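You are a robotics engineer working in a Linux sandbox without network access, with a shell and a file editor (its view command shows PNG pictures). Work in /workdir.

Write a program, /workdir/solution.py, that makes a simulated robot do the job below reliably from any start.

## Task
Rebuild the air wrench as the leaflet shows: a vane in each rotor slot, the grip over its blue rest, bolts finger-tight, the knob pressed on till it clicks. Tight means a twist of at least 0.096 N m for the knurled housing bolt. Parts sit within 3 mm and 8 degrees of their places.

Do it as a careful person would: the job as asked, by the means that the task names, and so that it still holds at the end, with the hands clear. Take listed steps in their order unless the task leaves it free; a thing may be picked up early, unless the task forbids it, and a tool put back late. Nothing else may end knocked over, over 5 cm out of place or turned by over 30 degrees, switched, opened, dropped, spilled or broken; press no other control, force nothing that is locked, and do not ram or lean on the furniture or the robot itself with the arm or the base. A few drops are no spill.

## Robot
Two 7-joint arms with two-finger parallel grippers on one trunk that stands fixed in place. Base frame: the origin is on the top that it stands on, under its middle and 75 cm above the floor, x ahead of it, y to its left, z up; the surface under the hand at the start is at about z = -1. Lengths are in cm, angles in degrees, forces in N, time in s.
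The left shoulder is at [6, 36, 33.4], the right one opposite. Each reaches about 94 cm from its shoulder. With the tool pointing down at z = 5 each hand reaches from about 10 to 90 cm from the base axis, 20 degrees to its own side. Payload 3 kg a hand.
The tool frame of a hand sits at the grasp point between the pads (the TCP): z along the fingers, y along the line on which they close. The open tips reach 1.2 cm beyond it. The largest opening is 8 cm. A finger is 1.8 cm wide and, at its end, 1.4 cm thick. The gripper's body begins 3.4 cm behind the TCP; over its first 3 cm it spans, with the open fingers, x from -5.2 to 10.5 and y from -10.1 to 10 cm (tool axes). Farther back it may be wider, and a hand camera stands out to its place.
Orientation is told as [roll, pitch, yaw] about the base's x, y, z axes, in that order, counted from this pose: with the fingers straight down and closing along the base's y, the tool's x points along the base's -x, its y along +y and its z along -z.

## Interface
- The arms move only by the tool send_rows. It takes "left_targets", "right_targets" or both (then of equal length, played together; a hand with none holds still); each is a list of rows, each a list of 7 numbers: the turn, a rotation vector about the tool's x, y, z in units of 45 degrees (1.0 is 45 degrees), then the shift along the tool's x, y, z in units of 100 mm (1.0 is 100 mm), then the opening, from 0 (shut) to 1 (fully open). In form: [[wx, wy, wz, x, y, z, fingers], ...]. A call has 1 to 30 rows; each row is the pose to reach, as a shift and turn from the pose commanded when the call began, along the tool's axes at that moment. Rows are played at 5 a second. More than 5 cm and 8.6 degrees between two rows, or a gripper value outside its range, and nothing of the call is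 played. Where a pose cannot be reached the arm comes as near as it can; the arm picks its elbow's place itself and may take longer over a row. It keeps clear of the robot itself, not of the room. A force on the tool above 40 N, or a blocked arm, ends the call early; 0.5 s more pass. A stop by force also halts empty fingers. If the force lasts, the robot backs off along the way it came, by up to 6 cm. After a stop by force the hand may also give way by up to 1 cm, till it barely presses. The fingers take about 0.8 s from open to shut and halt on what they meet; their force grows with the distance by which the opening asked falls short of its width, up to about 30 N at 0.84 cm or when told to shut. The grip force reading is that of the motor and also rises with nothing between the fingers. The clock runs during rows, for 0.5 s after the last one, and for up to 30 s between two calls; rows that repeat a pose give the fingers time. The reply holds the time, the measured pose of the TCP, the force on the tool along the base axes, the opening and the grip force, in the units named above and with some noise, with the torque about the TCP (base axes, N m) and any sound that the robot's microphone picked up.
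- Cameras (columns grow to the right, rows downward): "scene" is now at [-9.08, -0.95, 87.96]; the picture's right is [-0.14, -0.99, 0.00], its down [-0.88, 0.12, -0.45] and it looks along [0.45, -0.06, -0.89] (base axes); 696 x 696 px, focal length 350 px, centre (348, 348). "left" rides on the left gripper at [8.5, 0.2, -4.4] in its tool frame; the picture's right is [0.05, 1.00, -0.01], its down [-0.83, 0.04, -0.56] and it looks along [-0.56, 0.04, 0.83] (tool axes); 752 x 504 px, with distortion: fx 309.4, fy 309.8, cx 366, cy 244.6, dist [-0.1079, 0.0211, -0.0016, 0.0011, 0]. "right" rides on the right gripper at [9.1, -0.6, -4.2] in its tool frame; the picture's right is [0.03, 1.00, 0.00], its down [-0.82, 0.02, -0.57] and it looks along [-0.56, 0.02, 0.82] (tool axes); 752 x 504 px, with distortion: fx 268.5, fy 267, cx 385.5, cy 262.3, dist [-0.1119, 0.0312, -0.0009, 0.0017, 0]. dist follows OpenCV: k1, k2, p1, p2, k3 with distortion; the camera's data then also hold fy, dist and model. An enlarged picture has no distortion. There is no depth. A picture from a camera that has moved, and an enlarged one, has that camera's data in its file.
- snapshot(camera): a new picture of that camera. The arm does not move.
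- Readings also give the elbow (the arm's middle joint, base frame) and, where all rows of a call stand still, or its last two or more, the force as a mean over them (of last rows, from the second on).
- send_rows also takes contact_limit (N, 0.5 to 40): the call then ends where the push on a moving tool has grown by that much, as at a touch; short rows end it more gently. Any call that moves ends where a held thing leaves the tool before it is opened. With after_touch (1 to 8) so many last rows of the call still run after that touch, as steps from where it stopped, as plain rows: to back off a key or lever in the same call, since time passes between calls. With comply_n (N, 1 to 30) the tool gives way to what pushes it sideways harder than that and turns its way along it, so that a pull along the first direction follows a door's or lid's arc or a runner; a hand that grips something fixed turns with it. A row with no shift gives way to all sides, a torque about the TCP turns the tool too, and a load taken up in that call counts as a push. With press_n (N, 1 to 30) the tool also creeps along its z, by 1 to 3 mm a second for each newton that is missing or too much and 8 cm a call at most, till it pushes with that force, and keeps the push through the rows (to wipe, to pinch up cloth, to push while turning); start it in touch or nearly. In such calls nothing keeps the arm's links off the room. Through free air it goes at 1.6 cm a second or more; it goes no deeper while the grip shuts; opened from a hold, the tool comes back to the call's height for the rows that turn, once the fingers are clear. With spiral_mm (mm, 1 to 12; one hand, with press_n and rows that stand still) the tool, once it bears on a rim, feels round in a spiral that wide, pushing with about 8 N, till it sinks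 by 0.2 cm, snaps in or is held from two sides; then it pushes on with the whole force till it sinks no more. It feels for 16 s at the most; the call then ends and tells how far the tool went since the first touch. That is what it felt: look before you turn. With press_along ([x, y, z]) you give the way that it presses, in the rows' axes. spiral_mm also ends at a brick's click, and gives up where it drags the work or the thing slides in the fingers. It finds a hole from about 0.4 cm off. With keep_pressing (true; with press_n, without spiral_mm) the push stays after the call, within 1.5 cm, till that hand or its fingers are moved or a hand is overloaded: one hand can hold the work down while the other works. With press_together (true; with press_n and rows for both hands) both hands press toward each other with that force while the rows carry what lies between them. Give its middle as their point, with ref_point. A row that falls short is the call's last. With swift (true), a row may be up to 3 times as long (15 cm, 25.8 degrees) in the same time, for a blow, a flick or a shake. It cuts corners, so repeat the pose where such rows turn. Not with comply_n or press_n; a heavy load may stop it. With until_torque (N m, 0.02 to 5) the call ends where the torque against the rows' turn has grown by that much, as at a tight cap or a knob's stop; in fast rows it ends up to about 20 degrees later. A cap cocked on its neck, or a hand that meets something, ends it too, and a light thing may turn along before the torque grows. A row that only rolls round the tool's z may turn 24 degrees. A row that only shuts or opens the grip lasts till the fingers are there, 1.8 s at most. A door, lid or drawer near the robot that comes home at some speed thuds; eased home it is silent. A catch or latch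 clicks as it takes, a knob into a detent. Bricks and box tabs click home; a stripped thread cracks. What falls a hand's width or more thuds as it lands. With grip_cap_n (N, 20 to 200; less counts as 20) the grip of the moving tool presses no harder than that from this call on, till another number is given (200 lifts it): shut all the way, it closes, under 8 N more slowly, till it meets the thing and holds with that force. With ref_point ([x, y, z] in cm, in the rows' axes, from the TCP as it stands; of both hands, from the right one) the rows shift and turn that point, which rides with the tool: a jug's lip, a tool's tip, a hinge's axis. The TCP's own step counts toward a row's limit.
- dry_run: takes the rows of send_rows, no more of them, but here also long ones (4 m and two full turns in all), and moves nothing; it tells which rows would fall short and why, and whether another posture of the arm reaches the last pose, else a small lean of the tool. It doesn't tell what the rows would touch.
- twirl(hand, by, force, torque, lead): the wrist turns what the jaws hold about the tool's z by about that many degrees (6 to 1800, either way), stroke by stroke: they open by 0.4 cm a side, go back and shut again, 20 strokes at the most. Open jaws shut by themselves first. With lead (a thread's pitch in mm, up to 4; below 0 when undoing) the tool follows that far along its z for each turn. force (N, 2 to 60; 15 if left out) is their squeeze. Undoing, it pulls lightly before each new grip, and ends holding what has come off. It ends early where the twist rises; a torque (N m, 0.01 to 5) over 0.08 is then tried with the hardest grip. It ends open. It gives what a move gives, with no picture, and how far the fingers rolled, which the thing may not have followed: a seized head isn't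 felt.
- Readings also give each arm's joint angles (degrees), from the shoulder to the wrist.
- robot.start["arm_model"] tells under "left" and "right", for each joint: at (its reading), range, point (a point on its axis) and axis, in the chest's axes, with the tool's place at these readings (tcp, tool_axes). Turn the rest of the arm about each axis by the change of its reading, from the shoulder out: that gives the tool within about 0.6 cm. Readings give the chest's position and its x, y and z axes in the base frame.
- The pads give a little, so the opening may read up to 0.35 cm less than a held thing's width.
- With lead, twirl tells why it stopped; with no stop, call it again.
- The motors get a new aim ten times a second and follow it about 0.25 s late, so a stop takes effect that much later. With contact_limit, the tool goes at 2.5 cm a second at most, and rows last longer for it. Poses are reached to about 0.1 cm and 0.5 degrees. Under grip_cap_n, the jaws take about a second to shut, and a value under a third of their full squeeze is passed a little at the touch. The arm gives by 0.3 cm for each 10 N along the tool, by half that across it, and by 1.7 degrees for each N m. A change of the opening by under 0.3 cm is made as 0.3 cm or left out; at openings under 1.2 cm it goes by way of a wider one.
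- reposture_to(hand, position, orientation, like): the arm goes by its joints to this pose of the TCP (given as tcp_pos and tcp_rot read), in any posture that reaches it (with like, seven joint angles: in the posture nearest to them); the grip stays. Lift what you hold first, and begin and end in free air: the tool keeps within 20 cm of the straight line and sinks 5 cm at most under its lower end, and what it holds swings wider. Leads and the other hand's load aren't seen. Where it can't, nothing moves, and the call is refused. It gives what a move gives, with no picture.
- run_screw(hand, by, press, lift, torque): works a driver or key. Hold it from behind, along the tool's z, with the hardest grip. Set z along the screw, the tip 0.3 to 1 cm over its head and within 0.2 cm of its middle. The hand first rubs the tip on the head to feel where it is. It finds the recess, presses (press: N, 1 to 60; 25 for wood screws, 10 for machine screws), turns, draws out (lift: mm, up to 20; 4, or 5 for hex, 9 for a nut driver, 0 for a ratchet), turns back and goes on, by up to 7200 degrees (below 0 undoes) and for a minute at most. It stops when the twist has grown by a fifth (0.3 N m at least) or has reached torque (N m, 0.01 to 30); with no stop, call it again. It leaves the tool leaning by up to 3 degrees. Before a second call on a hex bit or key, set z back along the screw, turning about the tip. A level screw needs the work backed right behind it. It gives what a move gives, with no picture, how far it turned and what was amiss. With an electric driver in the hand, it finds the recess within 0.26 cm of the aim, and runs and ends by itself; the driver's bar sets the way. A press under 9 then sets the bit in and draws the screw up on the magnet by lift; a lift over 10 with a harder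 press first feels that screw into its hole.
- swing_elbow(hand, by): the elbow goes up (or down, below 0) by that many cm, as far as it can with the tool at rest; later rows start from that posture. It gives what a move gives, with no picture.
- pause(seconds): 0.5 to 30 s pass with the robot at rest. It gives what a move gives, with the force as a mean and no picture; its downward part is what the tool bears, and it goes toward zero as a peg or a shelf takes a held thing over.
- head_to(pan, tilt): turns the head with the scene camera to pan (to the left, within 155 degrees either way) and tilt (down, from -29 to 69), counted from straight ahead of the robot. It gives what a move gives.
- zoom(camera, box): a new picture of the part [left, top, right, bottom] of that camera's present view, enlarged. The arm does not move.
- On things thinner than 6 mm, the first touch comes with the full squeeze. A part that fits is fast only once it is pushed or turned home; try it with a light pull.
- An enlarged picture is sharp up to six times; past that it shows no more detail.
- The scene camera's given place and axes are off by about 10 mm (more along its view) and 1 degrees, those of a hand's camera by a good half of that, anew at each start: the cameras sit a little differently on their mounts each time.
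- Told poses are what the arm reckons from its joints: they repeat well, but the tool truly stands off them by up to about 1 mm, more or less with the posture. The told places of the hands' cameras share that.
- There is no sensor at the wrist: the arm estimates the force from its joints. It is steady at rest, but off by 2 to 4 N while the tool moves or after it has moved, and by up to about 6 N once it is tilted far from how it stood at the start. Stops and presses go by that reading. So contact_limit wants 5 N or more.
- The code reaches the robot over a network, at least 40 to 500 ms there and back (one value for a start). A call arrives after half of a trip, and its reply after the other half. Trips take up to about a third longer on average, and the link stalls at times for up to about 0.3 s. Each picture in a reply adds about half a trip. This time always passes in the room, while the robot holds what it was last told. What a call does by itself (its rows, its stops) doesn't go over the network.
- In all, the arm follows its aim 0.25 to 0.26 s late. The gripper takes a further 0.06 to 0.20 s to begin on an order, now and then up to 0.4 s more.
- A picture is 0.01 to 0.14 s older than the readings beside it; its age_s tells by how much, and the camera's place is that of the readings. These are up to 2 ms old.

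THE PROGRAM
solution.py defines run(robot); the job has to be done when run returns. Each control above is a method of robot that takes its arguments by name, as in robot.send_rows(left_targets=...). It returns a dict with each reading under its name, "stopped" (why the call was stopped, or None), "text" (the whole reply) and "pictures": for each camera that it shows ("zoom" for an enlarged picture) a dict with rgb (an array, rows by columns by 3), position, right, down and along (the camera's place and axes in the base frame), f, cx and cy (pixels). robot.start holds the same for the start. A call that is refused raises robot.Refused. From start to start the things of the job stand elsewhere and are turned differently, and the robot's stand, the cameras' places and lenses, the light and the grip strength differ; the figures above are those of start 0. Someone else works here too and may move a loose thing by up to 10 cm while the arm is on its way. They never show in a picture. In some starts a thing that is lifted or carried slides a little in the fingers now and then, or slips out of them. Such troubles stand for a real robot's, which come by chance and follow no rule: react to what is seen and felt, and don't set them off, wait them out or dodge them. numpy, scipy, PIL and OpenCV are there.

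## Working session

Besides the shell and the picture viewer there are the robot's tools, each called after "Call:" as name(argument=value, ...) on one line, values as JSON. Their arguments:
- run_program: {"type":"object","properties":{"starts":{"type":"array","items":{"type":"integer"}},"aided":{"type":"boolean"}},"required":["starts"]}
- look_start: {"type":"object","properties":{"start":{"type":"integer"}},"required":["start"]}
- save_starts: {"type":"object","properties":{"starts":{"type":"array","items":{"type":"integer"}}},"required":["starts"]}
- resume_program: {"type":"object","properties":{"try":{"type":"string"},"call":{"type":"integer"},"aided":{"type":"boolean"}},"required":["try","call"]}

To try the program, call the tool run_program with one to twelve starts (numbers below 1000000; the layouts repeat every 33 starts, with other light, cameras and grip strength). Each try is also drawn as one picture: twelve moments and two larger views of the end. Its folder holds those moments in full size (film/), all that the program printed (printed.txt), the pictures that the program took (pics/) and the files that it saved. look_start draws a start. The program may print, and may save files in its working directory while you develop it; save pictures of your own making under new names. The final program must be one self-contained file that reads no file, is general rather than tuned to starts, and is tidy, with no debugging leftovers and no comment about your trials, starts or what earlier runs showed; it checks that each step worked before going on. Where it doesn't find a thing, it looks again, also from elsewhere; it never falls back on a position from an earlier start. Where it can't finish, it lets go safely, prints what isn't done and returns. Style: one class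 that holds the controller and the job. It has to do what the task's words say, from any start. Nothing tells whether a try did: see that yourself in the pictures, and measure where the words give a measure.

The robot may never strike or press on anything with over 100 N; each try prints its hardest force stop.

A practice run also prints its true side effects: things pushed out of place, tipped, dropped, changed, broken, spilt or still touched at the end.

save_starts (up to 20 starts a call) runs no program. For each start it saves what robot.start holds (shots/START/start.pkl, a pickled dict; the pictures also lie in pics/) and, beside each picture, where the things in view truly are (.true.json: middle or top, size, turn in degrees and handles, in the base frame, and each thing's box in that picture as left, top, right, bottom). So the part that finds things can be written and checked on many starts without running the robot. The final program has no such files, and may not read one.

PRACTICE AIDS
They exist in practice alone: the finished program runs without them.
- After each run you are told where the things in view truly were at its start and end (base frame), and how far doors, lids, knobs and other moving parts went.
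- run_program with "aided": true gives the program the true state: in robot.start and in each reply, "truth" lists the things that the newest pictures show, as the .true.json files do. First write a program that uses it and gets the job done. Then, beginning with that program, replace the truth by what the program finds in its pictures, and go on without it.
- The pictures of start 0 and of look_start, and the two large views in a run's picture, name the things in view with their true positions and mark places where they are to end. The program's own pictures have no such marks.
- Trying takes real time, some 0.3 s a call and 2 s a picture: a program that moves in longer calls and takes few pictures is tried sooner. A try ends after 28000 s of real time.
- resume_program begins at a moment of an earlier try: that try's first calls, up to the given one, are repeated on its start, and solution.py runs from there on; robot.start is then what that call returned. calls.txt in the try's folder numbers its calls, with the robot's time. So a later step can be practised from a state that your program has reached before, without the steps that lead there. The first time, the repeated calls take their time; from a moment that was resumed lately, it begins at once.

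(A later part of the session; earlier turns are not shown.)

```bash
cd /workdir; cat src/d_robot.py
```

```text
# ---------------------------------------------------------------- the robot at work

ORDER = [BEARING, PIN, FRONT, ROTOR, CYLINDER, *[VANE] * 6, REAR, BEARING, HOUSING, COVER, *[BOLT] * 3, KNOB]
TOUCH = 7
GIVE, OUTWARD_GIVE = 0.04, 0.014
WIGGLES = 4, 4, 10, 17, 24
BOLT_LEAD, BOLT_TWIST = 0.8, 0.16
PARKING = (20, 20, -12, 20, 65, -12, 20) * 2


class Mechanic:
    def __init__(self, robot):
        self.robot = robot
        self.reading = robot.start
        self.head = Record(name='scene', lens=robot.start['pictures']['scene'], mount=Record(pose=np.eye(4)))
        self.hands = []
        for name, side in (('right', -1), ('left', 1)):
            hand = Record(name=name, side=side, shoulder=np.array([6, 36 * side, 33.4]), gap=8.0, load=None, post=None,
                          lens=robot.start['pictures'][name], mount=Record(pose=np.eye(4)))
            hand.aim = self.measured(hand)
            hand.bracket = inv(hand.aim) @ camera_pose(hand.lens)
            self.hands.append(hand)
        self.bench = -0.5
        self.leaflet = self.nose = self.wood = self.first_view = self.at_seat = None
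        self.spare, self.placed, self.lost, self.refuted, self.tight = [], [], [], [], []
        self.holders, self.tried_ways, self.tried_posts = [], [], []
        self.clicked, self.parking = False, PARKING[0]

    # ------------------------------------------------------------ moving

    def other(self, hand):
        return self.hands[hand is self.hands[0]]

    def measured(self, hand):
        roll, pitch, yaw = self.reading[hand.name + '_tcp_rot']
        return pose(*self.reading[hand.name + '_tcp_pos'], yaw, pitch, roll)

    def rows(self, hand, poses):
        steps = inv(hand.aim) @ np.array(poses)
        turns = turn_of(steps)
        for before, turn in zip(turns, turns[1:]):
            if norm(turn - before) > 180:
                turn -= 360 * unit(turn)
        rows = np.c_[turns * TOOL_AXES / 45, steps[:, :3, 3] * TOOL_AXES / 10, [hand.gap / 8] * len(steps)]
        return {hand.name + '_targets': rows.tolist()}

    def send(self, hand, poses, **options):
        self.reading = self.robot.send_rows(**self.rows(hand, poses), **options)
        hand.aim = self.measured(hand) if self.reading['stopped'] else poses[-1]
        hand.post = None
        self.clicked |= any(sound in str(self.reading.get('heard')) for sound in ('snap', 'click'))

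    def move(self, hand, *goals, pace=4.0, gap=None, **options):
        """Goes through the goals in straight lines, `pace` cm a row. Tells whether it went unstopped."""
        hand.gap = hand.gap if gap is None else min(gap, 8.0)
        poses, at = [], hand.aim
        for goal in goals:
            step = inv(at) @ goal
            count = int(max(norm(step[:3, 3]) / pace, norm(turn_of(step)) / min(8, 4 * pace))) + 1
            poses += [between(at, goal, (k + 1) / count) for k in range(count)]
            at = goal
        poses.append(at)
        for chunk in np.array_split(poses, len(poses) // 21 + 1):
            self.send(hand, chunk, **options)
            now = self.measured(hand)
            lag = inv(hand.aim) @ now
            if self.reading['stopped'] or norm(lag[:3, 3]) > 0.8 or norm(turn_of(lag)) > 3:
                hand.aim = now
                return False
        hand.aim = between(hand.aim, now, 0.5 if norm(lag[:3, 3]) < 0.2 else 1)
        return True

    def steady(self, hand, goal, tip):
        """Brings the hand to the goal so that a point that it carries is exactly in place.

        The arm leaves out very small steps, so it is sent a little away and back.
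        """
        self.move(hand, goal, pace=1)
        for allowed in np.linspace(0.025, 0.06, 8):
            if miss(self.measured(hand), goal, tip) < allowed:
                break
            self.move(hand, pose(0.2, 0.2, 0.3) @ goal @ pose(yaw=0.8, pitch=0.8, roll=0.8), goal)

    def push(self, hand, goal, force, step=0.2, wiggles=(), beyond=0.0):
        """Feels its way down to the goal, or that far beyond it, with that force at most. Tells how far above the goal it ends.

        The arm is springy, so its lag tells the force. Under load it also gives outward, which the aim makes up for.
        Where it is held up, it goes round in a small circle at each of the loads in `wiggles`.
        """
        start, inward, circles = hand.aim, unit(hand.shoulder[:2] - goal[:2, 3]), 0
        depth, sunk, gone = start[2, 3] - goal[2, 3], 0.0, 0.0
        idle = self.reading[hand.name + '_ft_force'][2]
        while gone < depth + beyond - 0.06:
            load = max((sunk - gone) / GIVE - 1, self.reading[hand.name + '_ft_force'][2] - idle - 5, 0)
            if circles < len(wiggles) and load > wiggles[circles] and gone < depth - 0.2:
                aim, centre, radius = hand.aim, pose(*hand.aim[:3, 3]), 0.2 if circles else 0.12
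                circling = [centre @ pose(*polar(radius, 90 * k), yaw=1.5 * (-1) ** k) @ inv(centre) @ aim for k in range(9)]
                self.send(hand, [*np.repeat(circling, 2, 0), aim, aim])
                circles += 1
            elif load < force - 1:
                sunk += np.clip(min(depth + beyond - gone, (force - load) * GIVE + 0.1), 0.1, step if load < 8 else 0.15)
                aim = pose(*inward * load * OUTWARD_GIVE) @ between(start, goal, min(gone + step, depth) / depth)
                aim[2, 3] = start[2, 3] - sunk
                self.send(hand, [aim, aim])
            else:
                break
            gone = start[2, 3] - self.measured(hand)[2, 3]
            if self.reading['stopped']:
                return depth - gone
            if self.reading.get('heard'):
                break
        if sunk - gone > 0.12:
            self.send(hand, [between(start, goal, gone / depth)] * 2)
        return depth - gone

    def known(self):
        return [self.nose, *self.holders, *self.placed, *self.spare] if self.nose else []

    def relief(self, without=(), coming=()):
        """The heights of all that stands on the bench, widened by each of the margins."""
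        heights = np.full(MAP_SIZE, self.bench + (11 if self.wood is None else 0), np.float32)
        x, y = np.indices(MAP_SIZE) * MAP_CELL + MAP_CORNER[:, None, None]
        from_arm = np.hypot(np.maximum(x - 6, 0), abs(y) - 36)
        heights[from_arm < 8] = 11
        heights[(x > 73) | (from_arm < 6.5) | ((x < 6) & (abs(y) < 5.5))] = WALL
        heights[(x < 16) & (abs(abs(y) - 36) < 10) & (heights < 0.2)] = 0.2
        if self.leaflet is not None:
            foot, other_foot = self.leaflet[:2]
            along = unit(other_foot - foot)
            side = (x - foot[0]) * along[0] + (y - foot[1]) * along[1]
            back = (x - foot[0]) * along[1] - (y - foot[1]) * along[0]
            under, depth = (side > 0.6) & (side < norm(other_foot - foot) - 0.6), norm(self.leaflet[4] - foot)
            heights[under] = np.maximum(heights[under], self.bench + 2.8 * np.minimum(back, depth - back)[under])
        if self.wood is not None:
            stamp(heights, self.wood)
        for part in [*self.known(), *coming]:
            if all(part is not gone for gone in without):
                stamp(heights, skin(part))
        heights = cv2.morphologyEx(heights, cv2.MORPH_CLOSE, np.ones((3, 3)))
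        return [grow(heights, margin / MAP_CELL) for margin in MARGINS]

    def routes(self, hand, start, goal, relief, load=None):
        """Lists of waypoints that go up, over or round all that is in the way, and down; the best first."""
        ends = []
        for H in (start, goal):
            x, y = H[:2, 3] - hand.shoulder[:2]
            about = wrist_state(hand, H)[2] + (H is hand.aim) * hand.side * (self.reading[hand.name + '_joint angles'][6] + 45) / 2
            ends.append([np.hypot(x, y), np.degrees(np.arctan2(y, x)), about + wrap(yaw_of(H) - about),
                         *turn_of(H @ pose(yaw=-yaw_of(H)))])
        bulk = [finger_points(hand.gap), finger_points(2), PALM_POINTS]
        if load:
            bulk.append(apply(load.pose, load.part.kind.shape.skin))
        bulk, share = thinned(np.vstack(bulk), 1.1), np.linspace(0, 1, 41)
        things = np.where(relief[-1] < WALL, relief[-1], self.bench)
        radius, bearing = np.linspace(*ends, len(share)).T[:2]
        round_base = hand.shoulder[:2] + np.transpose(polar(radius, bearing))
        stride = 4 if norm(goal[:2, 3] - start[:2, 3]) + abs(ends[1][2] - ends[0][2]) / 5 > 40 else 8
        routes = []
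        for turning in (share, 2 * share, 2 * share - 1, 3 * share - 1):
            arc = np.array([twist((0, 0, 0), lean) @ pose(yaw=yaw) for _, _, yaw, *lean
                            in ends[0] + np.outer(np.clip(turning, 0, 1), np.subtract(ends[1], ends[0]))])
            for bulge in ((0, 0), (10, 0), (20, 0), (-10, 0), (0, -8 * hand.side), (0, 8 * hand.side)):
                arc[:, :2, 3], arc[:, 2, 3] = round_base + np.outer(np.sin(np.pi * share), bulge), 0
                walled = shortfall(relief[-1], arc, bulk) > WALL / 2
                needed = shortfall(things, arc, bulk) + (1.2 if load else 2.5)
                needed[[0, -1]] = np.maximum(needed[[0, -1]], (start[2, 3], goal[2, 3]))
                needed = maximum_filter1d(needed, 2 * stride - 1)
                arc[:, 2, 3] = np.minimum(np.maximum.accumulate(needed), np.maximum.accumulate(needed[::-1])[::-1])
                cost = (norm(np.diff(arc[:, :3, 3], axis=0), axis=1).sum() / 10 + arc[:, 2, 3].mean() / 5 + 3 * walled.sum()
                        + np.minimum(strain(hand, arc), 60).mean() + abs(turning - share).max() / 3)
                routes.append((cost, [*arc[::stride].copy(), goal]))
        return [waypoints for _, waypoints in sorted(routes, key=lambda route: route[0])]

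    def in_reach(self, hand, poses):
        return 'every row is in reach' in self.robot.dry_run(**self.rows(hand, poses))['text']

    def travel(self, hand, goal, gap=None):
        """Takes a hand to a goal, if there is a way that the arm can follow. Tells whether it got there."""
        load = hand.load
        for waypoints in self.routes(hand, hand.aim, goal, self.relief([load and load.part]), load)[:3]:
            if self.in_reach(hand, waypoints):
                arrived = self.move(hand, waypoints[0], *waypoints[:-1], *waypoints[-2:], gap=gap, pace=3.5 if load else 4.5)
                if load:
                    self.check_grip(hand)
                return arrived
        return False

    def park(self, hand, unwind=False):
        """Takes a hand out of the way of the other one and of the scene camera. To unwind is to take an easy posture there."""
        goal = pose(*hand.shoulder[:2] + polar(47, self.parking * hand.side), 40, (self.parking - 20) * hand.side)
        if not ((hand.post == 'parked' and not unwind) or self.travel(hand, goal, gap=None if hand.load else 8)) or unwind:
            self.move(hand, raised(hand.aim, max(0, 36 - hand.aim[2, 3])))
            self.reading = self.robot.reposture_to(hand=hand.name, position=goal[:3, 3].tolist(), orientation=[0, 0, float(yaw_of(goal))],
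                                                   like=[-self.parking, -10, 0, 120, 0, 65, -20])
            hand.aim = self.measured(hand)
        hand.post = 'parked'

    # ------------------------------------------------------------ looking

    def enlarged(self, camera, corners, longest_f=np.inf):
        picture = self.robot.zoom(camera=camera.name, box=[int(c) for c in corners])['pictures']['zoom']
        scale = min(1.0, longest_f / picture['f'])
        rgb = cv2.resize(picture['rgb'], None, fx=scale, fy=scale, interpolation=cv2.INTER_AREA)
        centre = scale * picture['cx'] - 0.5, scale * picture['cy'] - 0.5
        return make_view(rgb, scale * picture['f'], centre, camera_pose(picture), camera.mount)

    def photo(self, hand, points):
        """An enlarged picture from a hand's camera that takes in the points."""
        lens = hand.lens
        q = apply(inv(self.measured(hand) @ hand.bracket @ hand.mount.pose), points)
        rays = np.clip(q[:, :2] / np.maximum(q[:, 2:], 0.5), -1.2, 1.2)
        r2 = (rays ** 2).sum(1, keepdims=True)
        k1, k2 = lens.get('dist', (0, 0))[:2]
        uv = lens['f'] * rays * (1 + k1 * r2 + k2 * r2 ** 2) + (lens['cx'], lens['cy'])
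        full = np.array(lens['rgb'].shape[1::-1])
        uv = np.clip(uv, 0, full)
        size = full * np.clip(1.1 * (np.ptp(uv, axis=0) / full).max(), 1 / 6, 0.8)
        corner = np.clip((uv.min(0) + uv.max(0) - size) / 2, 0, full - size)
        return self.enlarged(hand, [*corner, *corner + size], 55 * q[:, 2].mean())

    def overview(self):
        """A sharp picture of the whole bench from the scene camera."""
        for hand in self.hands:
            self.park(hand)
        lens = self.head.lens
        f, centre, size = lens['f'], np.array([lens['cx'], lens['cy']] * 2), len(lens['rgb'])
        return stitch([self.enlarged(self.head, np.clip(centre + f * np.array([u - 0.22, v - 0.22, u + 0.22, v + 0.22]), 0, size))
                       for v in (-0.13, 0.19) for u in (-0.57, -0.19, 0.19, 0.57)])

    def viewpoint(self, hand, point, yaw, slope, distance, tilt=None):
        """The pose from which a hand's camera looks down at a point, along that yaw and slope."""
        H = pose(yaw=yaw, pitch=slope - 56 if tilt is None else tilt)
        H[:3, 3] = point - distance * pose(yaw=yaw, pitch=slope)[:3, 0] - H[:3, :3] @ hand.bracket[:3, 3]
        return H

    def go_to_first(self, hand, poses):
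        """Takes an empty hand to the first of the poses that is free and in reach."""
        relief = self.relief()
        return any(np.isfinite(strain(hand, H)) and hand_shortfalls(relief, H, 8)[-1] < 0 and self.travel(hand, H, gap=8)
                   for H in poses)

    def watch(self, hand):
        """Posts a hand beside the wrench, to show from the side what the other one does."""
        if hand.post != 'watching':
            centre = apply(self.nose.pose, (0, 0, 5))
            posts = [self.viewpoint(hand, centre, -yaw * hand.side, 19, distance, tilt=-24)
                     for yaw in (110, 100, 120, 90, 130, 80) for distance in (42, 50, 58)]
            if not self.go_to_first(hand, posts):
                self.park(hand, unwind=True)
                self.go_to_first(hand, posts)
            hand.post = 'watching'

    def calibrate(self, hand):
        """Finds how a camera truly sits on its hand, by looking at the nose from several sides."""
        nose, views, sightings = self.nose, [], []
        easy_yaw = wrist_state(hand, nose.pose)[2]
        rim = np.vstack([ring(4.5, 0), ring(4.5, -1)])
        for yaw, slope, distance in ((0, 56, 30), (-100, 56, 19), (-55, 82, 22), (0, 36, 22), (55, 82, 27), (105, 56, 19),
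                                     (70, 40, 26), (-30, 70, 19), (-70, 42, 26)):
            if len(views) == 6:
                break
            if not self.go_to_first(hand, [self.viewpoint(hand, nose.pose[:3, 3], easy_yaw + yaw + turn, slope, distance)
                                           for turn in (0, 20, -20)]):
                continue
            around = apply(nose.pose, rim * (1.25 if views else 2.2))
            view = self.photo(hand, around)
            turns = [nose.pose @ pose(yaw=a) for a in (-3, 0, 3)]
            found = search([view], [patch(view, around)], NOSE, turns, 0.15, 2, play=1.5)
            if found:
                fit([view], found[:1], [loose(found[0], 1, 2)], 0.3)
            if found and found[0].support > 0.35:
                views.append(view)
                sightings.append(found[0].pose)
                nose.pose = pose(*np.mean(sightings, 0)[:3, 3], yaw_of(sightings[0]))
        if len(views) < 4:
            raise LookupError('the nose could not be seen well enough')
        pixels = [project(view, apply(T, rim)) for view, T in zip(views, sightings)]
        rough = nose.pose

        def misses(x):
            hand.mount.pose, nose.pose = twist(x[:3], x[3:6]), rough @ pose(*x[6:])
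            return np.concatenate([project(view, apply(nose.pose, rim)) - uv for view, uv in zip(views, pixels)]).ravel()
        misses(least_squares(misses, np.zeros(10), loss='soft_l1', f_scale=2).x)
        fit(views, [nose], [loose(hand.mount, 0.5, 1), loose(nose, 0.5, (0, 0, 1)),
                            *(loose(view.told, 0.02, 0.02) for view in views)], 0.15)
        self.bench = nose.pose[2, 3] - NOSE_HEIGHT

    def open_bench(self, view, fixtures_from=-np.inf):
        """The part of a picture that shows nothing known. The fixtures and the wrench count only from that height up."""
        mask = cv2.erode((view.rgb.max(2) > 0).astype(np.uint8), np.ones((9, 9))) > 0
        if view.mount is self.head.mount:
            v, u = 4 * np.indices(np.array(mask.shape) // 4) + 2
            x, y, _ = on_plane(view, np.c_[u.ravel(), v.ravel()], self.bench).T.reshape(3, *u.shape)
            robot = ((x < 16.3) & (abs(abs(y) - 36) < 10.5)) | ((x < 9.8) & (abs(y) < 3.3)) | ((x < 5) & (abs(y) < 5.5))
            mask &= cv2.resize(((x < 75) & (abs(y) < 63) & ~robot).astype(np.uint8), mask.shape[::-1]) > 0
        if self.leaflet is not None:
            mask &= ~patch(view, np.linspace(self.leaflet[:, None], self.leaflet, 20).reshape(-1, 3))
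        for part in self.known():
            points = skin(part)
            points = points[(points[:, 2] > self.bench + fixtures_from) | any(part is p for p in self.spare)]
            if len(points):
                mask &= ~outline(view, points)
        return mask

    def get_to_know_the_bench(self):
        self.reading = self.robot.head_to(pan=0, tilt=64)
        self.nose, self.wood, self.spare, self.holders = None, None, [], []
        for hand in self.hands:
            self.move(hand, raised(hand.aim, max(0, 36 - hand.aim[2, 3])))
        view = self.overview()
        self.leaflet = find_leaflet(view, self.bench)
        found = search([view], [self.open_bench(view)], NOSE, all_turns(NOSE, NOSE.rests, self.bench), 0.15, 9)
        if not found or found[0].score < 0.25:
            raise LookupError('the nose was not found')
        self.nose = found[0]
        in_picture = self.nose.pose
        for hand in self.hands:
            self.calibrate(hand)
            self.park(hand)
        eye = view.told.pose
        self.head.mount.pose = inv(eye) @ pose(*self.nose.pose[:3, 3], yaw_of(self.nose.pose) - yaw_of(in_picture)) \
            @ pose(*-in_picture[:3, 3]) @ eye
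        fit([view], [self.nose, make_part(BASE_PLATES, np.eye(4))], [loose(self.head.mount, 1.5, 1.5)], 1.5)
        self.leaflet = find_leaflet(view, self.bench)
        self.first_view = view
        self.take_stock(view)
        self.holders = find_parts([view], [self.open_bench(view)], [RACK, BLOCK], self.bench)
        self.wood = find_wood(view, self.open_bench(view), self.bench)
        if len(self.holders) < 2:
            raise LookupError('a wooden holder was not found')
        for holder in self.holders:
            holder.pose = pose(*holder.pose[:2, 3], self.bench, yaw_of(holder.pose))
            self.scan_holder(holder)
        self.look_for(self.missing())

    def missing(self):
        wanted = ORDER[len(self.placed):]
        for part in self.spare:
            wanted.remove(part.kind)
        return wanted

    def take_stock(self, view):
        """Finds from above the bigger parts that are still to go in. Returns the spots of those that are doubtful."""
        known = [part for part in self.spare if part.kind not in THIN]
        self.spare = [part for part in self.spare if part.kind in THIN]
        found = find_parts([view], [self.open_bench(view)], [k for k in self.missing() if k not in THIN], self.bench)
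        for part in found:
            part.score *= not any(part.kind is p.kind and norm(middle(part) - middle(p)) < 1.5 for p in self.refuted)
        self.spare += [part for part in found if part.score > 0.42]
        for part in known:
            if part.kind in self.missing() and all(norm(middle(part) - middle(other)) > 2.5 for other in self.spare):
                self.spare.append(part)
        return [middle(part) for part in found if part.score <= 0.42 and part.kind in self.missing()]

    def two_views(self, rooms, points):
        """Pictures from two new sides that show most of the points. Each room is a set of corner points to take in."""
        heights = self.relief()[0]
        posts = [(hand, self.viewpoint(hand, np.mean(rooms, (0, 1)), yaw, slope, 25))
                 for hand in self.hands for yaw in range(10, 360, 20) for slope in (56, 42, 68)[:2 + (len(rooms) == 1)]]
        posts.sort(key=lambda post: strain(*post) + self.trespass(*post) + 2 * sum(alike(post[1], H) for H in self.tried_posts)
                   + 12 * hidden(heights, (post[1] @ post[0].bracket)[:3, 3], points))
        views, yaws = [], []
        for hand, H in posts:
            if len(views) < 2 and all(50 < abs(wrap(yaw_of(H) - yaw)) < 130 for yaw in yaws) and np.isfinite(strain(hand, H)):
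                self.park(self.other(hand))
                if self.go_to_first(hand, [H]):
                    views.append(stitch([self.photo(hand, room) for room in rooms], 1200 if len(rooms) > 1 else 800))
                    yaws.append(yaw_of(H))
                    self.tried_posts.append(H)
        return views

    def scan_holder(self, holder):
        """Finds the thin parts that stand in a holder."""
        kinds, side, top = ([VANE], 1.5, 5.5) if holder.kind is RACK else ([BOLT, PIN], 3, 10.5)
        rooms = [apply(holder.pose, lattice((x - 5, x + 5), (-side, side), (2.5, top))) for x in (-8, 0, 8)]
        views = self.two_views(rooms, apply(holder.pose, lattice(range(-10, 11), 0, 4)))
        if views:
            masks = [self.open_bench(view, 3.2) for view in views]
            self.spare += find_parts(views, masks, [k for k in self.missing() if k in kinds], self.bench, holder)

    def scan_spot(self, spot, kinds):
        """Finds missing parts around a spot, however they lie."""
        centre, heights, known = np.array([*spot[:2], self.bench]), self.relief()[1], self.known()

        def likelihood(part):
            points, core = apply(part.pose, part.kind.shape.edges[::3, :3]), middle(part)
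            floating, sunk = (points[:, 2] - heights[map_cells(points)]).min() > 0.6, points[:, 2].min() < self.bench - 0.6
            near = [p for p in known if norm(middle(p) - core) < 16]
            if floating or sunk or any(p.kind is part.kind and norm(middle(p) - core) < 1 for p in near):
                return 0
            within = sum(p.kind.shape.has(apply(inv(p.pose), points + (0, 0, 0.25))).mean() for p in near)
            return (within < 0.35) * 0.7 ** sum(p.kind is part.kind and abs(p.pose - part.pose)[:, 2:].max() < 0.5 for p in self.refuted)

        views = self.two_views([centre + lattice((-7, 7), (-7, 7), (0, 3))], centre + lattice(range(-2, 3), range(-2, 3), 1))
        for kind in {k.name: k for k in self.missing() if k in kinds}.values() if views else ():
            found = find_stray(views, [self.open_bench(view, np.inf) for view in views], kind, self.bench, likelihood)
            self.spare += [part for part in found if part.score > 0.32]

    def look_for(self, kinds, all_over=False):
        """Searches for missing parts: from above, where things have changed, where they were, behind the arms, then all over."""
        def lacking():
            return [kind for kind in self.missing() if kind in kinds]

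        if not lacking():
            return
        view = self.overview()
        spots = self.take_stock(view)
        last = [middle(part) for part in self.lost if part.kind in kinds][-1:]
        if last:
            changes = odd_spots(view, self.open_bench(view, 1), self.bench, self.first_view)
            spots += changes[:1] + last + changes[1:3] + list(last + ring(6, 0)[::16])
        spots += [(x, y * side) for x, y in ((21, 42), (10, 52)) for side in (-1, 1)]
        spots += odd_spots(view, self.open_bench(view), self.bench)
        if all_over:
            spots += sorted(lattice(np.arange(8, 66, 11), np.arange(-55, 56, 11), 0), key=lambda s: norm(s - [*last, (35, 0, 0)][0]))
        for number, spot in enumerate(spots):
            for holder in self.holders if number % 8 == 0 else ():
                if any(kind in THIN and (kind is VANE) == (holder.kind is RACK) for kind in lacking()):
                    self.scan_holder(holder)
            if lacking():
                self.scan_spot(spot, kinds)
        if all_over and lacking():
            raise RuntimeError(f'a {kinds[0].name} cannot be found')

    def trespass(self, hand, H):
        """Grows as a hand goes past the wrench into the other arm's room."""
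        return np.maximum((self.nose.pose[1, 3] - H[..., 1, 3]) * hand.side, 0) / 20
```

```bash
cd /workdir; head -c 25000 src/e_job.py
```

```text
    # ------------------------------------------------------------ planning

    def way_in(self, kind):
        """The poses through which the next part has to come down: from where it meets its first guide to its seat."""
        there = {part.kind.name: part.pose for part in self.placed}
        count = sum(part.kind is kind for part in self.placed)
        nose = self.nose.pose

        def over(T, point, height, yaw=0):
            return pose(*apply(T, point)[:2], nose[2, 3] + height, yaw_of(T) + yaw)

        def keyed(axis, height, to_pin):
            """Turned so that its hole meets the pin, and drawn by that share from the axis toward it."""
            x, y, _ = apply(there['pin'], (0, 0, height + 1.1)) - axis
            return pose(*axis[:2], nose[2, 3] + height, np.degrees(np.arctan2(y, x))) @ pose(to_pin * (np.hypot(x, y) - PIN_AT[0]))

        if kind is FRONT:
            return [keyed(nose[:3, 3], height, to_pin) for height, to_pin in ((5.5, 1), (0.5, 0), (-0.3, 0))]
        if kind is CYLINDER:
            axis = apply(there['rotor'], (0, 0, 6.45)) + 0.05 * nose[:3, 0]
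            return [keyed(axis, 5.5, 1), keyed(axis, 4.85, 0), keyed(nose[:3, 3], 0.5, 0)]
        if kind is REAR:
            axis = apply(there['rotor'], (0, 0, 7.5))
            return [keyed(axis, 6.45, 0), keyed(axis, 5.6, 0.5), keyed(axis, 4.9, 0.3)]
        if kind is VANE:
            slot = there['rotor'] @ pose(yaw=60 * count)
            out = (0.862 + 2.27 + apply(inv(slot) @ there['cylinder'], (-0.22, 0, 4.4))[0]) / 2
            return [over(slot, (out, 0, 6.45), 4.9), over(slot, (out, 0, 4.3), 0.5)]
        if kind is HOUSING:
            return [pose(*there['rear plate'][:2, 3], nose[2, 3] + z, yaw_of(nose)) for z in (5.8, 4.5)] + [raised(nose, 0.8), nose]
        if kind is BOLT:
            return [over(T, (*BOLTS_AT[count], 0), z) for T, z in ((there['cover'], 7.2), (nose, 1), (nose, -0.3))]
        T, point, heights, yaw = {
            'pin': (nose, (*PIN_AT, 0), (-0.3, -1.1), 0),
            'bearing': (there.get('rear plate', nose), (0, 0, 0), (6.5, 5.7) if count else (-0.3, -1.1), 0),
            'rotor': (nose, (0, 0, 0), (3.4, -1.6), 30),
            'cover': (there.get('housing'), (0, 0, 6.6), (6.7, 6.6), 0),
            'knob': (there.get('cover'), (0, 0, 2.6), (9.2, 8.2), 0)}[kind.name]
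        return [over(T, point, height, yaw) for height in heights]

    def awkwardness(self, poses, relief, gap, drop):
        """What each pose of a hand costs, for each arm, and by how much it has to stay higher."""
        costs = np.array([np.maximum(strain(hand, poses), np.minimum(strain(hand, raised(poses, 14)), 12)) + self.trespass(hand, poses)
                          for hand in self.hands])
        costs[:, ~upright(poses)] = np.inf
        lifts = np.zeros(len(poses))
        for k in np.array_split(np.flatnonzero(np.isfinite(costs).any(0)), 8):
            tight, near, wide = np.maximum(hand_shortfalls(relief, poses[k], gap), 0)
            lifts[k] = tight
            costs[:, k] += (np.where(tight > drop, np.inf, 3 * tight / (drop + 0.1))
                            + 2.5 * np.minimum(3 * (near - tight), 1) + 0.8 * np.minimum(3 * (wide - tight), 1))
        return costs, lifts

    def options(self, part, goal, relief, finely=False):
        """Ways to take a part from where it is to its seat or to a place on the bench, the easiest first."""
        kind, options, picks = part.kind, [], 0
        if norm(goal[:2, 3] - self.nose.pose[:2, 3]) < 5:
            drop, period = kind.drop, kind.period or 10
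        else:
            drop, period = 0.2, kind.period if kind in (HOUSING, COVER, ROTOR, VANE) else 20
        spins = np.array([pose(yaw=a) for a in range(0, 360, period)])
        outward = goal[:2, 3] - self.nose.pose[:2, 3]
        for g, G in holds(part, finely):
            pick_costs = self.awkwardness(part.pose @ G, relief, g.opening, 0.3 * has_fallen(part))[0] + g.cost
            if kind in (FRONT, REAR, CYLINDER):
                pick_costs += 0.6 * (1 + G[:, 0, 0])
            usable = np.isfinite(pick_costs).any(0)
            if not usable.any():
                continue
            G, pick_costs, picks = G[usable], pick_costs[:, usable], picks + usable.sum()
            puts, index = np.unique((goal @ spins @ G[:, None]).reshape(-1, 16).round(4) + 0, axis=0, return_inverse=True)
            puts, index = puts.reshape(-1, 4, 4), index.reshape(len(G), -1)
            put_costs, lifts = self.awkwardness(puts, relief, g.opening, drop)
            if 1 < norm(outward) < 4:
                put_costs += 0.4 * (1 + puts[:, :2, 0] @ unit(outward))
            costs = pick_costs[:, :, None] + put_costs[:, index]
            options += [Record(cost=costs[h, i, s], hand=self.hands[h], grip=g, hold=G[i], spin=spins[s], lie=part.pose,
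                               pick=part.pose @ G[i], put=puts[index[i, s]], lift=lifts[index[i, s]])
                        for h, i, s in np.argwhere(np.isfinite(costs))]
        if picks < 10 and len(options) < 10 * len(spins) and not finely:
            return self.options(part, goal, narrowly(relief), finely=True)
        return sorted(options, key=lambda option: option.cost)

    def plan(self, part, path):
        """The easiest of those ways that the arm can truly follow."""
        relief = self.relief([part])
        options = [o for T in either_way_up(part) for o in self.options(make_part(part.kind, T), path[-1], relief)]
        options.sort(key=lambda o: o.cost + 2 * sum(o.hand is way.hand and alike(o.pick, way.pick) for way in self.tried_ways))
        entry = path[0][2, 3] - path[-1][2, 3]
        for _ in range(40):
            if not options:
                break
            way = options[0]
            hand, other = way.hand, self.other(way.hand)
            if other.post != 'parked':
                if self.trespass(hand, way.pick) > 0.2 or norm(way.pick[:2, 3] - other.shoulder[:2]) < 30:
                    self.park(other)
                else:
                    self.watch(other)
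            there = [*self.routes(hand, hand.aim, standoff(way.pick), relief)[0], way.pick]
            put = raised(way.put, way.lift)
            way.onward = [*self.routes(hand, way.pick, raised(put, entry + 2), relief, Record(part=part, pose=inv(way.hold)))[0], put]
            end = 'pick' if not self.in_reach(hand, there) else 'put' if not self.in_reach(hand, there + way.onward) else None
            if end is None:
                part.pose = way.lie
                return way
            options = [o for o in options if o.hand is not hand or not alike(getattr(o, end), getattr(way, end))]
        return None

    # ------------------------------------------------------------ handling

    def hand_parts(self, hand):
        H, gap = self.measured(hand), self.reading[hand.name + '_finger_gap']
        return [make_part(PALM, H), *(make_part(FINGER, H @ pose(yaw=a) @ pose(y=gap / 2)) for a in (0, 180))]

    def look_closely(self, way, part):
        """Measures a part on the bench from two sides, and ends over it. Tells whether it is there."""
        hand, kind, over = way.hand, part.kind, standoff(way.pick)
        around, spot, heights, views = surroundings(part), apply(part.pose, way.grip.at), self.relief([part])[0], []
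        turns = range(-135, 180, 45) if has_fallen(part) else (45, -45, 0)
        posts = [self.viewpoint(hand, spot, yaw_of(over) + a, 54, distance) for distance in (15, 22) for a in turns]
        posts.sort(key=lambda H: strain(hand, H) + H[2, 3] / 2 + 9 * alike(H, over) + abs(wrap(yaw_of(H) - yaw_of(over))) / 60
                   + 15 * has_fallen(part) * hidden(heights, (H @ hand.bracket)[:3, 3], skin(part)[::20]))
        for _ in range(1 + has_fallen(part)):
            if self.go_to_first(hand, posts):
                views.append(self.photo(hand, around))
                posts = [H for H in posts if 30 < abs(wrap(yaw_of(H) - yaw_of(hand.aim))) < 150]
        if not self.travel(hand, over, gap=way.grip.opening + 0.6):
            raise LookupError(f'the arm did not get to the {kind.name}')
        if len(views) < 2:
            views.append(self.photo(hand, around))
        poses = [part.pose @ pose(yaw=a) for a in (range(-24, 25, 8) if kind is VANE else (-8, 0, 8) if kind.period else (0,))]
        if has_fallen(part) and kind in (ROTOR, KNOB):
            poses += [T @ pose(z=kind.height, pitch=180) for T in poses]
        found = search(views, [patch(view, around) for view in views], kind, poses, 0.08, 4 + 4 * (kind is VANE), part.buried, 0.3,
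                       lambda p: norm(middle(p) - middle(part)) < 1.6)
        found = [p for p in found if p.score and p.support > 0.25 and p.supports.min() > 0.15]
        if found:
            part.pose, part.support = found[0].pose, found[0].support
        return bool(found)

    def still_there(self, hand, part):
        seen, view, hiders = Record(**vars(part)), self.photo(hand, surroundings(part)), [*self.hand_parts(hand), *self.landmarks()]
        if len(seen_edges(part.kind.shape, part.pose, eye_of(view)[:3, 3], hiders)[0]) < 15:
            return True
        fit([view], [seen], [loose(seen, (0.2, 0.2, 0), 0, pose(*middle(part)))], 0.3, hiders)
        return seen.support > 0.2 and norm(middle(seen) - middle(part)) < 0.3

    def lose(self, part, what):
        self.spare = [p for p in self.spare if p is not part]
        self.lost.append(part)
        raise LookupError(f'the {part.kind.name} {what}')

    def pick_up(self, part, path):
        """Takes a part in a way that can end on the path. Returns the way, or None if there is none."""
        for _ in range(3):
            way = self.plan(part, path)
            if way is None:
                return None
            hand, g = way.hand, way.grip
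            self.tried_ways.append(way)
            if not self.look_closely(way, part):
                self.refuted.append(part)
                self.lose(part, 'is not where it was')
            grasp = part.pose @ way.hold
            change = inv(way.pick) @ grasp
            relief = self.relief([part])
            clash = hand_shortfalls(relief, grasp, g.opening)[0]
            if norm(change[:3, 3]) < 0.8 and norm(turn_of(change)) < 8 and clash < 0.25 + 0.15 * has_fallen(part):
                break
            self.tried_ways.pop()
        else:
            raise LookupError(f'the {part.kind.name} cannot be made out')
        roomy = hand_shortfalls(relief, grasp, g.opening + 0.6)[1] < max(clash, 0) + 0.05
        flat = has_fallen(part) and part.kind in THIN and clash > -0.2
        self.move(hand, raised(grasp, 2.5), gap=g.opening + 0.6 * roomy, pace=2)
        if not self.in_reach(hand, [grasp, *way.onward]):
            raise LookupError(f'the arm cannot carry the {part.kind.name} from this posture')
        if not self.still_there(hand, part):
            self.lose(part, 'has been moved')
        arrived = self.move(hand, raised(grasp, 0.3 * flat), pace=0.5, contact_limit=TOUCH)
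        if not arrived and hand.aim[2, 3] > grasp[2, 3] + 0.15 + 0.2 * flat:
            raise LookupError(f'the fingers did not get round the {part.kind.name}')
        if flat:
            self.push(hand, raised(grasp, -0.25), 3, 0.1)
        if part.kind.height < 1 or part.kind is ROTOR:
            self.steady(hand, grasp, grasp[:3, 3])
        self.move(hand, hand.aim, gap=0)
        hand.load = Record(part=part, pose=squared(inv(self.measured(hand)) @ part.pose, g), grip=g,
                           home=part.pose, taken=self.measured(hand))
        self.check_grip(hand)
        self.move(hand, raised(hand.aim, 1), raised(hand.aim, 4), pace=1)
        self.check_grip(hand)
        return way

    def holding(self, hand):
        gap, width = self.reading[hand.name + '_finger_gap'], hand.load.grip.width
        return max(0.1, width - 0.5) < gap < width + 0.3

    def check_grip(self, hand):
        if not self.holding(hand):
            part = hand.load.part
            self.let_go(hand)
            self.lose(part, 'is not in the fingers')

    def landmarks(self):
        """What can still be seen of the wrench."""
        names = [part.kind.name for part in self.placed]
        first = names.index('housing') if 'housing' in names else 0
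        hidden = [VANE, PIN] if 'rear plate' in names else []
        return [self.nose] + [part for k, part in enumerate(self.placed)
                              if k >= first and part.kind not in hidden and (k or 'front plate' not in names)]

    def look_at_work(self, hand, part):
        """Pictures of a part at the wrench from both hands, each trued on the wrench itself."""
        marks = self.landmarks()
        hiders = [*marks, part, *self.hand_parts(hand)]
        points = np.vstack([apply(p.pose, p.kind.shape.edges[::5, :3]) for p in (*marks, part)])
        views = [self.photo(h, points) for h in (hand, self.other(hand))]
        H = views[0].told.pose @ inv(hand.bracket)
        fit(views, marks, [*(loose(view.told, 0.08, 0.05) for view in views),
                           *(loose(p, (0.02, 0.02, 0), (0.3, 0.3, 1) if p.kind in (*THIN, ROTOR) else (0, 0, 0.3)) for p in marks[1:])], 0.25, hiders)
        return views, hiders, H

    def measure_load(self, hand, afresh=False):
        """Finds how the part lies in the hand, and tells whether it has stayed as it was."""
        self.check_grip(hand)
        load, part = hand.load, hand.load.part
        part.pose, part.buried = self.measured(hand) @ load.pose, -np.inf
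        views, hiders, H = self.look_at_work(hand, part)
        part.pose, pinch = H @ load.pose, H @ pose(*apply(load.pose, load.grip.at))
        starts = [pinch @ pose(x, 0, z, pitch=turn) @ inv(pinch) @ part.pose for x, z, turn in SLIDES]
        roll, yaw = ((1, 0) if load.grip.width < 0.3 else (2, 2)) if afresh else (0.1, 0.1)
        free = loose(part, (0.3, 0.1 if afresh else 0.01, 0.3), (roll, 4, yaw), pinch)
        fit(views, [part], [loose(part, 0.012, 0.1, pinch)], 0.1, hiders)
        unmoved, support = part.pose, part.support
        best_fit(views, part, starts, free, hiders)
        corners = part.kind.shape.edges[:, :3] * (part.kind.period > 0, part.kind.period > 0, 1)
        slid = part.support > support + 0.12 and norm(apply(unmoved, corners) - apply(part.pose, corners), axis=1).max() > 0.25
        if not slid and not afresh:
            part.pose, part.support = unmoved, support
        load.pose = inv(H) @ part.pose
        return not slid

    def show(self, hand, H):
        """Brings a part over the wrench and measures it. A thin one is turned so that the cameras see it from two sides."""
        pivot = pose(*(H @ hand.load.pose)[:3, 3])
        poses = [pivot @ pose(yaw=a) @ inv(pivot) @ H for a in ((0, 25, -25, 50, -50) if hand.load.part.kind in THIN else (0,))]
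        poses.sort(key=lambda T: strain(hand, T) + 8 * (T[:2, 0] @ polar(1, 110 * hand.side)) ** 4 + norm(T - H) / 2)
        if not any(self.travel(hand, T) for T in poses):
            raise LookupError(f'the arm did not get to the wrench with the {hand.load.part.kind.name}')
        self.watch(self.other(hand))
        self.measure_load(hand, afresh=True)

    def insert(self, way):
        """Lines the part up over its guide, lowers it by touch and lets it go."""
        hand, kind = way.hand, way.hand.load.part.kind
        lift, force = way.lift + 0.3 * (kind is VANE), 25 if kind is PIN else 10 if kind in (HOUSING, KNOB) else 6
        wiggles = () if kind in (PIN, VANE) else WIGGLES

        def hand_at(stage, height=0.0):
            return raised(self.way_in(kind)[stage], height) @ way.spin @ inv(hand.load.pose)

        def level(goal):
            return raised(hand.aim, goal[2, 3] - hand.aim[2, 3])

        def line_up(offset):
            for allowed in (0.04, 0.06, 0.09):
                tip = apply(self.way_in(kind)[0], (*PIN_AT, 0) if kind in (FRONT, CYLINDER) else (0, 0, 0))
                self.steady(hand, offset @ hand_at(0, 0.4), tip)
                if not self.measure_load(hand):
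                    return False
                if miss(self.measured(hand), offset @ hand_at(0, 0.4), tip) < allowed:
                    break
            return True

        def lower():
            end = hand_at(-1, lift)
            entered = max(hand_at(0, -0.4), end, key=lambda H: H[2, 3])
            short = self.push(hand, level(entered), 10 if kind is PIN else 6 if kind is BEARING else 4, 0.15, wiggles * (kind is BEARING))
            if short > 0.25 or entered is end or not self.measure_load(hand):
                return
            end = hand_at(-1, lift)
            for goal in [hand_at(stage) for stage in range(1, len(self.way_in(kind)) - 1)] + [end]:
                if end[2, 3] <= goal[2, 3] and self.push(hand, goal, force, 0.3, wiggles) > 0.2:
                    return

        for offset in [np.eye(4)] * 2 + [pose(*polar(0.07, a)) for a in (0, 180, 90, 270)]:
            self.show(hand, hand_at(0, 3.2))
            if norm(turn_of(inv(hand.aim) @ hand_at(0))) > 5:
                self.move(hand, hand_at(0, 3.2))
            if line_up(offset):
                lower()
            self.check_grip(hand)
            if self.measured(hand)[2, 3] < hand_at(-1, max(kind.drop, lift + 0.3))[2, 3]:
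                return self.let_go(hand)
            self.move(hand, level(hand_at(0, 1)), pace=0.5)
        raise LookupError(f'the {kind.name} does not go in')

    def let_go(self, hand):
        part, opening = hand.load.part, hand.load.grip.opening
        part.pose = self.measured(hand) @ hand.load.pose
        if norm((middle(part) - self.nose.pose[:3, 3])[:2]) < 4:
            self.at_seat = part
        self.move(hand, hand.aim, gap=opening)
        hand.load = None
        self.move(hand, raised(hand.aim, 2), pace=1)
        self.move(hand, raised(hand.aim, 4), gap=opening + 2)

    def press(self, hand, part, seat, force):
        """Presses a part toward its seat with the tips of the shut fingers, where it stands highest."""
        points = apply(part.pose, ring(part.kind.rim, part.kind.height)[::2 if part.kind.rim else 99])
        top = seat[2, 3] + part.kind.height
        poses = np.array([pose(x, y, z + 1.2, yaw_of(hand.aim) + a) for x, y, z in points for a in range(0, 360, 30)])
        costs = self.awkwardness(raised(poses, top + 1.2 - poses[:, 2, 3]), self.relief([part]), 0, 0.2)[0][int(hand is self.hands[1])]
        costs += norm((poses - hand.aim)[:, :3, 0], axis=1) - 20 * poses[:, 2, 3]
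        H = poses[costs.argmin()]
        if np.isfinite(costs.min()) and self.travel(hand, raised(H, 4), gap=0):
            self.move(hand, raised(H, 0.5), pace=2)
            self.push(hand, raised(H, top + 1.2 - H[2, 3]), force, 0.25, WIGGLES * (part.kind not in (*THIN, KNOB)), beyond=0.4)
            self.move(hand, raised(H, 5), pace=2)
            self.move(hand, hand.aim, gap=5)

    def measure_seated(self, hand, part, seat):
        """Looks at a part that was let go, and tells whether it sits in its seat."""
        kind, released = part.kind, part.pose
        part.pose = seat
        views, hiders, _ = self.look_at_work(hand, part)
        if kind is VANE:
            return self.measure_vane(views, hiders, part)
        starts = [raised(seat, height) for height in np.arange(0, max(released[2, 3] - seat[2, 3], 0) + 0.6, 0.4)]
        best_fit(views, part, starts, loose(part, (0, 0, 0.2), 0.7) if kind in (PIN, BOLT) else loose(part, 0.2, 3), hiders)
        if part.support < 0.2 or colour_share(views[:1], kind, part.pose) < 0.05:
            self.lose(part, 'is not at its seat')
        x, y, z = middle(part) - middle(make_part(kind, seat))
        seated = np.hypot(x, y) < 0.45 and z < 0.16 and lean_of(part.pose) < (6 if kind in (KNOB, PIN) else 3)
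        if seated and kind not in (*THIN, ROTOR):
            part.pose = pose(*middle(part)[:2], seat[2, 3], yaw_of(part.pose))
        return seated

    def measure_vane(self, views, hiders, vane):
        """A vane in its seat shows only by its colour, in the slot's mouth and neither above nor beside it."""
        seat = vane.pose
        mouth, above, beside = ([coloured(view, apply(seat, lattice(np.arange(-4, 5) / 10, y, z)), 'orange') for view in views]
                                for y, z in ((np.arange(-3, 4) / 15, 4.3), ((-0.1, 0.1), 5.1), ((-0.55, 0.55), 4.4)))
        if min(above) > 0.45:
            best_fit(views, vane, [raised(seat, height) for height in np.arange(0.8, 4, 0.4)], loose(vane, 0.1, 3), hiders)
            if vane.support > 0.3 and colour_share(views, VANE, vane.pose) > 0.7:
                return False
        vane.pose = seat
        if max(mouth) < 0.2 or min(beside) > 0.45:
            self.lose(vane, 'is not in its slot')
        return True

    def square_up(self):
        """Pinches the cylinder and the rear plate into line, so that the housing can pass over them."""
        cylinder, rear = (next(p for p in self.placed if p.kind is kind) for kind in (CYLINDER, REAR))
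        for _ in range(3):
            if norm((apply(cylinder.pose, (0, 0, 4.4)) - rear.pose[:3, 3])[:2]) < 0.06:
                return
            pinches = [(hand, self.nose.pose @ pose(z=5.1, yaw=yaw)) for hand in self.hands for yaw in (0, 180)]
            hand, H = min(pinches, key=lambda pinch: strain(*pinch) + (pinch[0].post is not None))
            self.watch(self.other(hand))
            if self.travel(hand, raised(H, 5), gap=7.2) and self.move(hand, H, pace=0.5, contact_limit=TOUCH):
                self.steady(hand, H, H[:3, 3])
                self.move(hand, hand.aim, gap=0)
            self.move(hand, hand.aim, gap=7.2)
            self.move(hand, raised(hand.aim, 7), pace=1)
            views, hiders, _ = self.look_at_work(hand, rear)
            fit(views, [cylinder], [loose(cylinder, (0.3, 0.3, 0), 0)], 0.4, hiders)

    def roomy_spots(self, part):
        """Places on the bench with room for a hand all round, the best first."""
        taken = self.relief([part], [make_part(HOUSING, self.nose.pose)])[0] > self.bench + 0.2
        room = cv2.distanceTransform((~taken).astype(np.uint8), cv2.DIST_L2, 5) * MAP_CELL
        spots = lattice(np.arange(24, 59, 2.0), np.arange(-46, 47, 2.0), self.bench)
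        reach = np.array([norm((spots - hand.shoulder)[:, :2], axis=1) for hand in self.hands])
        costs = abs(reach - np.clip(reach, 38, 58)) / 3 + norm(spots - middle(part), axis=1) / 15
        costs += np.maximum(13 - room[map_cells(spots)], 0) + 99 * (room[map_cells(spots)] < (11 if part.kind is HOUSING else 6))
        best = []
        for _ in range(3):
            best.append(spots[costs.min(0).argmin()])
            costs[costs.min(1).argmin()] += 4
            costs += 50 * (norm(spots - best[-1], axis=1) < 12)
        return best

    def ease(self, part, relief):
        """The cost of the easiest way to bring a part over the wrench."""
        return min([99] + [way.cost for way in self.options(part, raised(self.nose.pose, 9), relief)[:1]])

    def can_be_taken(self, part, without):
        relief = narrowly(self.relief([part, *without]))
        return any(np.isfinite(self.awkwardness(part.pose @ G, relief, g.opening, 0.3)[0]).any() for g, G in holds(part, finely=True))

    def set_aside(self, part):
        """Moves a part to a spot from where it is easy to take. Tells whether there was a way."""
        kind, relief = part.kind, self.relief([part], [make_part(HOUSING, self.nose.pose)])
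        wobbly = kind in THIN or (kind is ROTOR and has_fallen(part))
        for rest in kind.rests[int(wobbly):]:
            centre = apply(rest, kind.shape.skin.mean(0)) * (1, 1, 0)
            for spot in self.roomy_spots(part):
                goals = [pose(*spot, a) @ pose(*-centre) @ rest for a in range(0, 360, 45)]
                if kind is HOUSING or lean_of(rest) > 45:
                    goals.sort(key=lambda T: self.ease(make_part(kind, T), relief))
                for goal in goals[:4]:
                    way = self.pick_up(part, [goal])
                    if way:
                        self.set_down(way.hand, goal @ way.spin @ inv(way.hand.load.pose))
                        return True
        return False

    def set_down(self, hand, H):
        if not self.travel(hand, raised(H, 3)):
            raise LookupError(f'the {hand.load.part.kind.name} could not be set down')
        self.check_grip(hand)
        self.push(hand, raised(H, -0.6), 4, 0.3)
        self.let_go(hand)

    def sweeps(self, part):
        """Strokes of one fingertip that push a part toward open ground, the best first: hand, gap, start, end and the part's shift."""
        relief, crowded, points = narrowly(self.relief([part])), narrowly(self.relief()), thinned(skin(part), 0.3)
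        centre, floor = points.mean(0), max(points[:, 2].min(), self.bench)
        way_out = ways_out(grow(relief[0], 6 / MAP_CELL) < self.bench + 1.2, grow(relief[0], 0.5 / MAP_CELL) <
```

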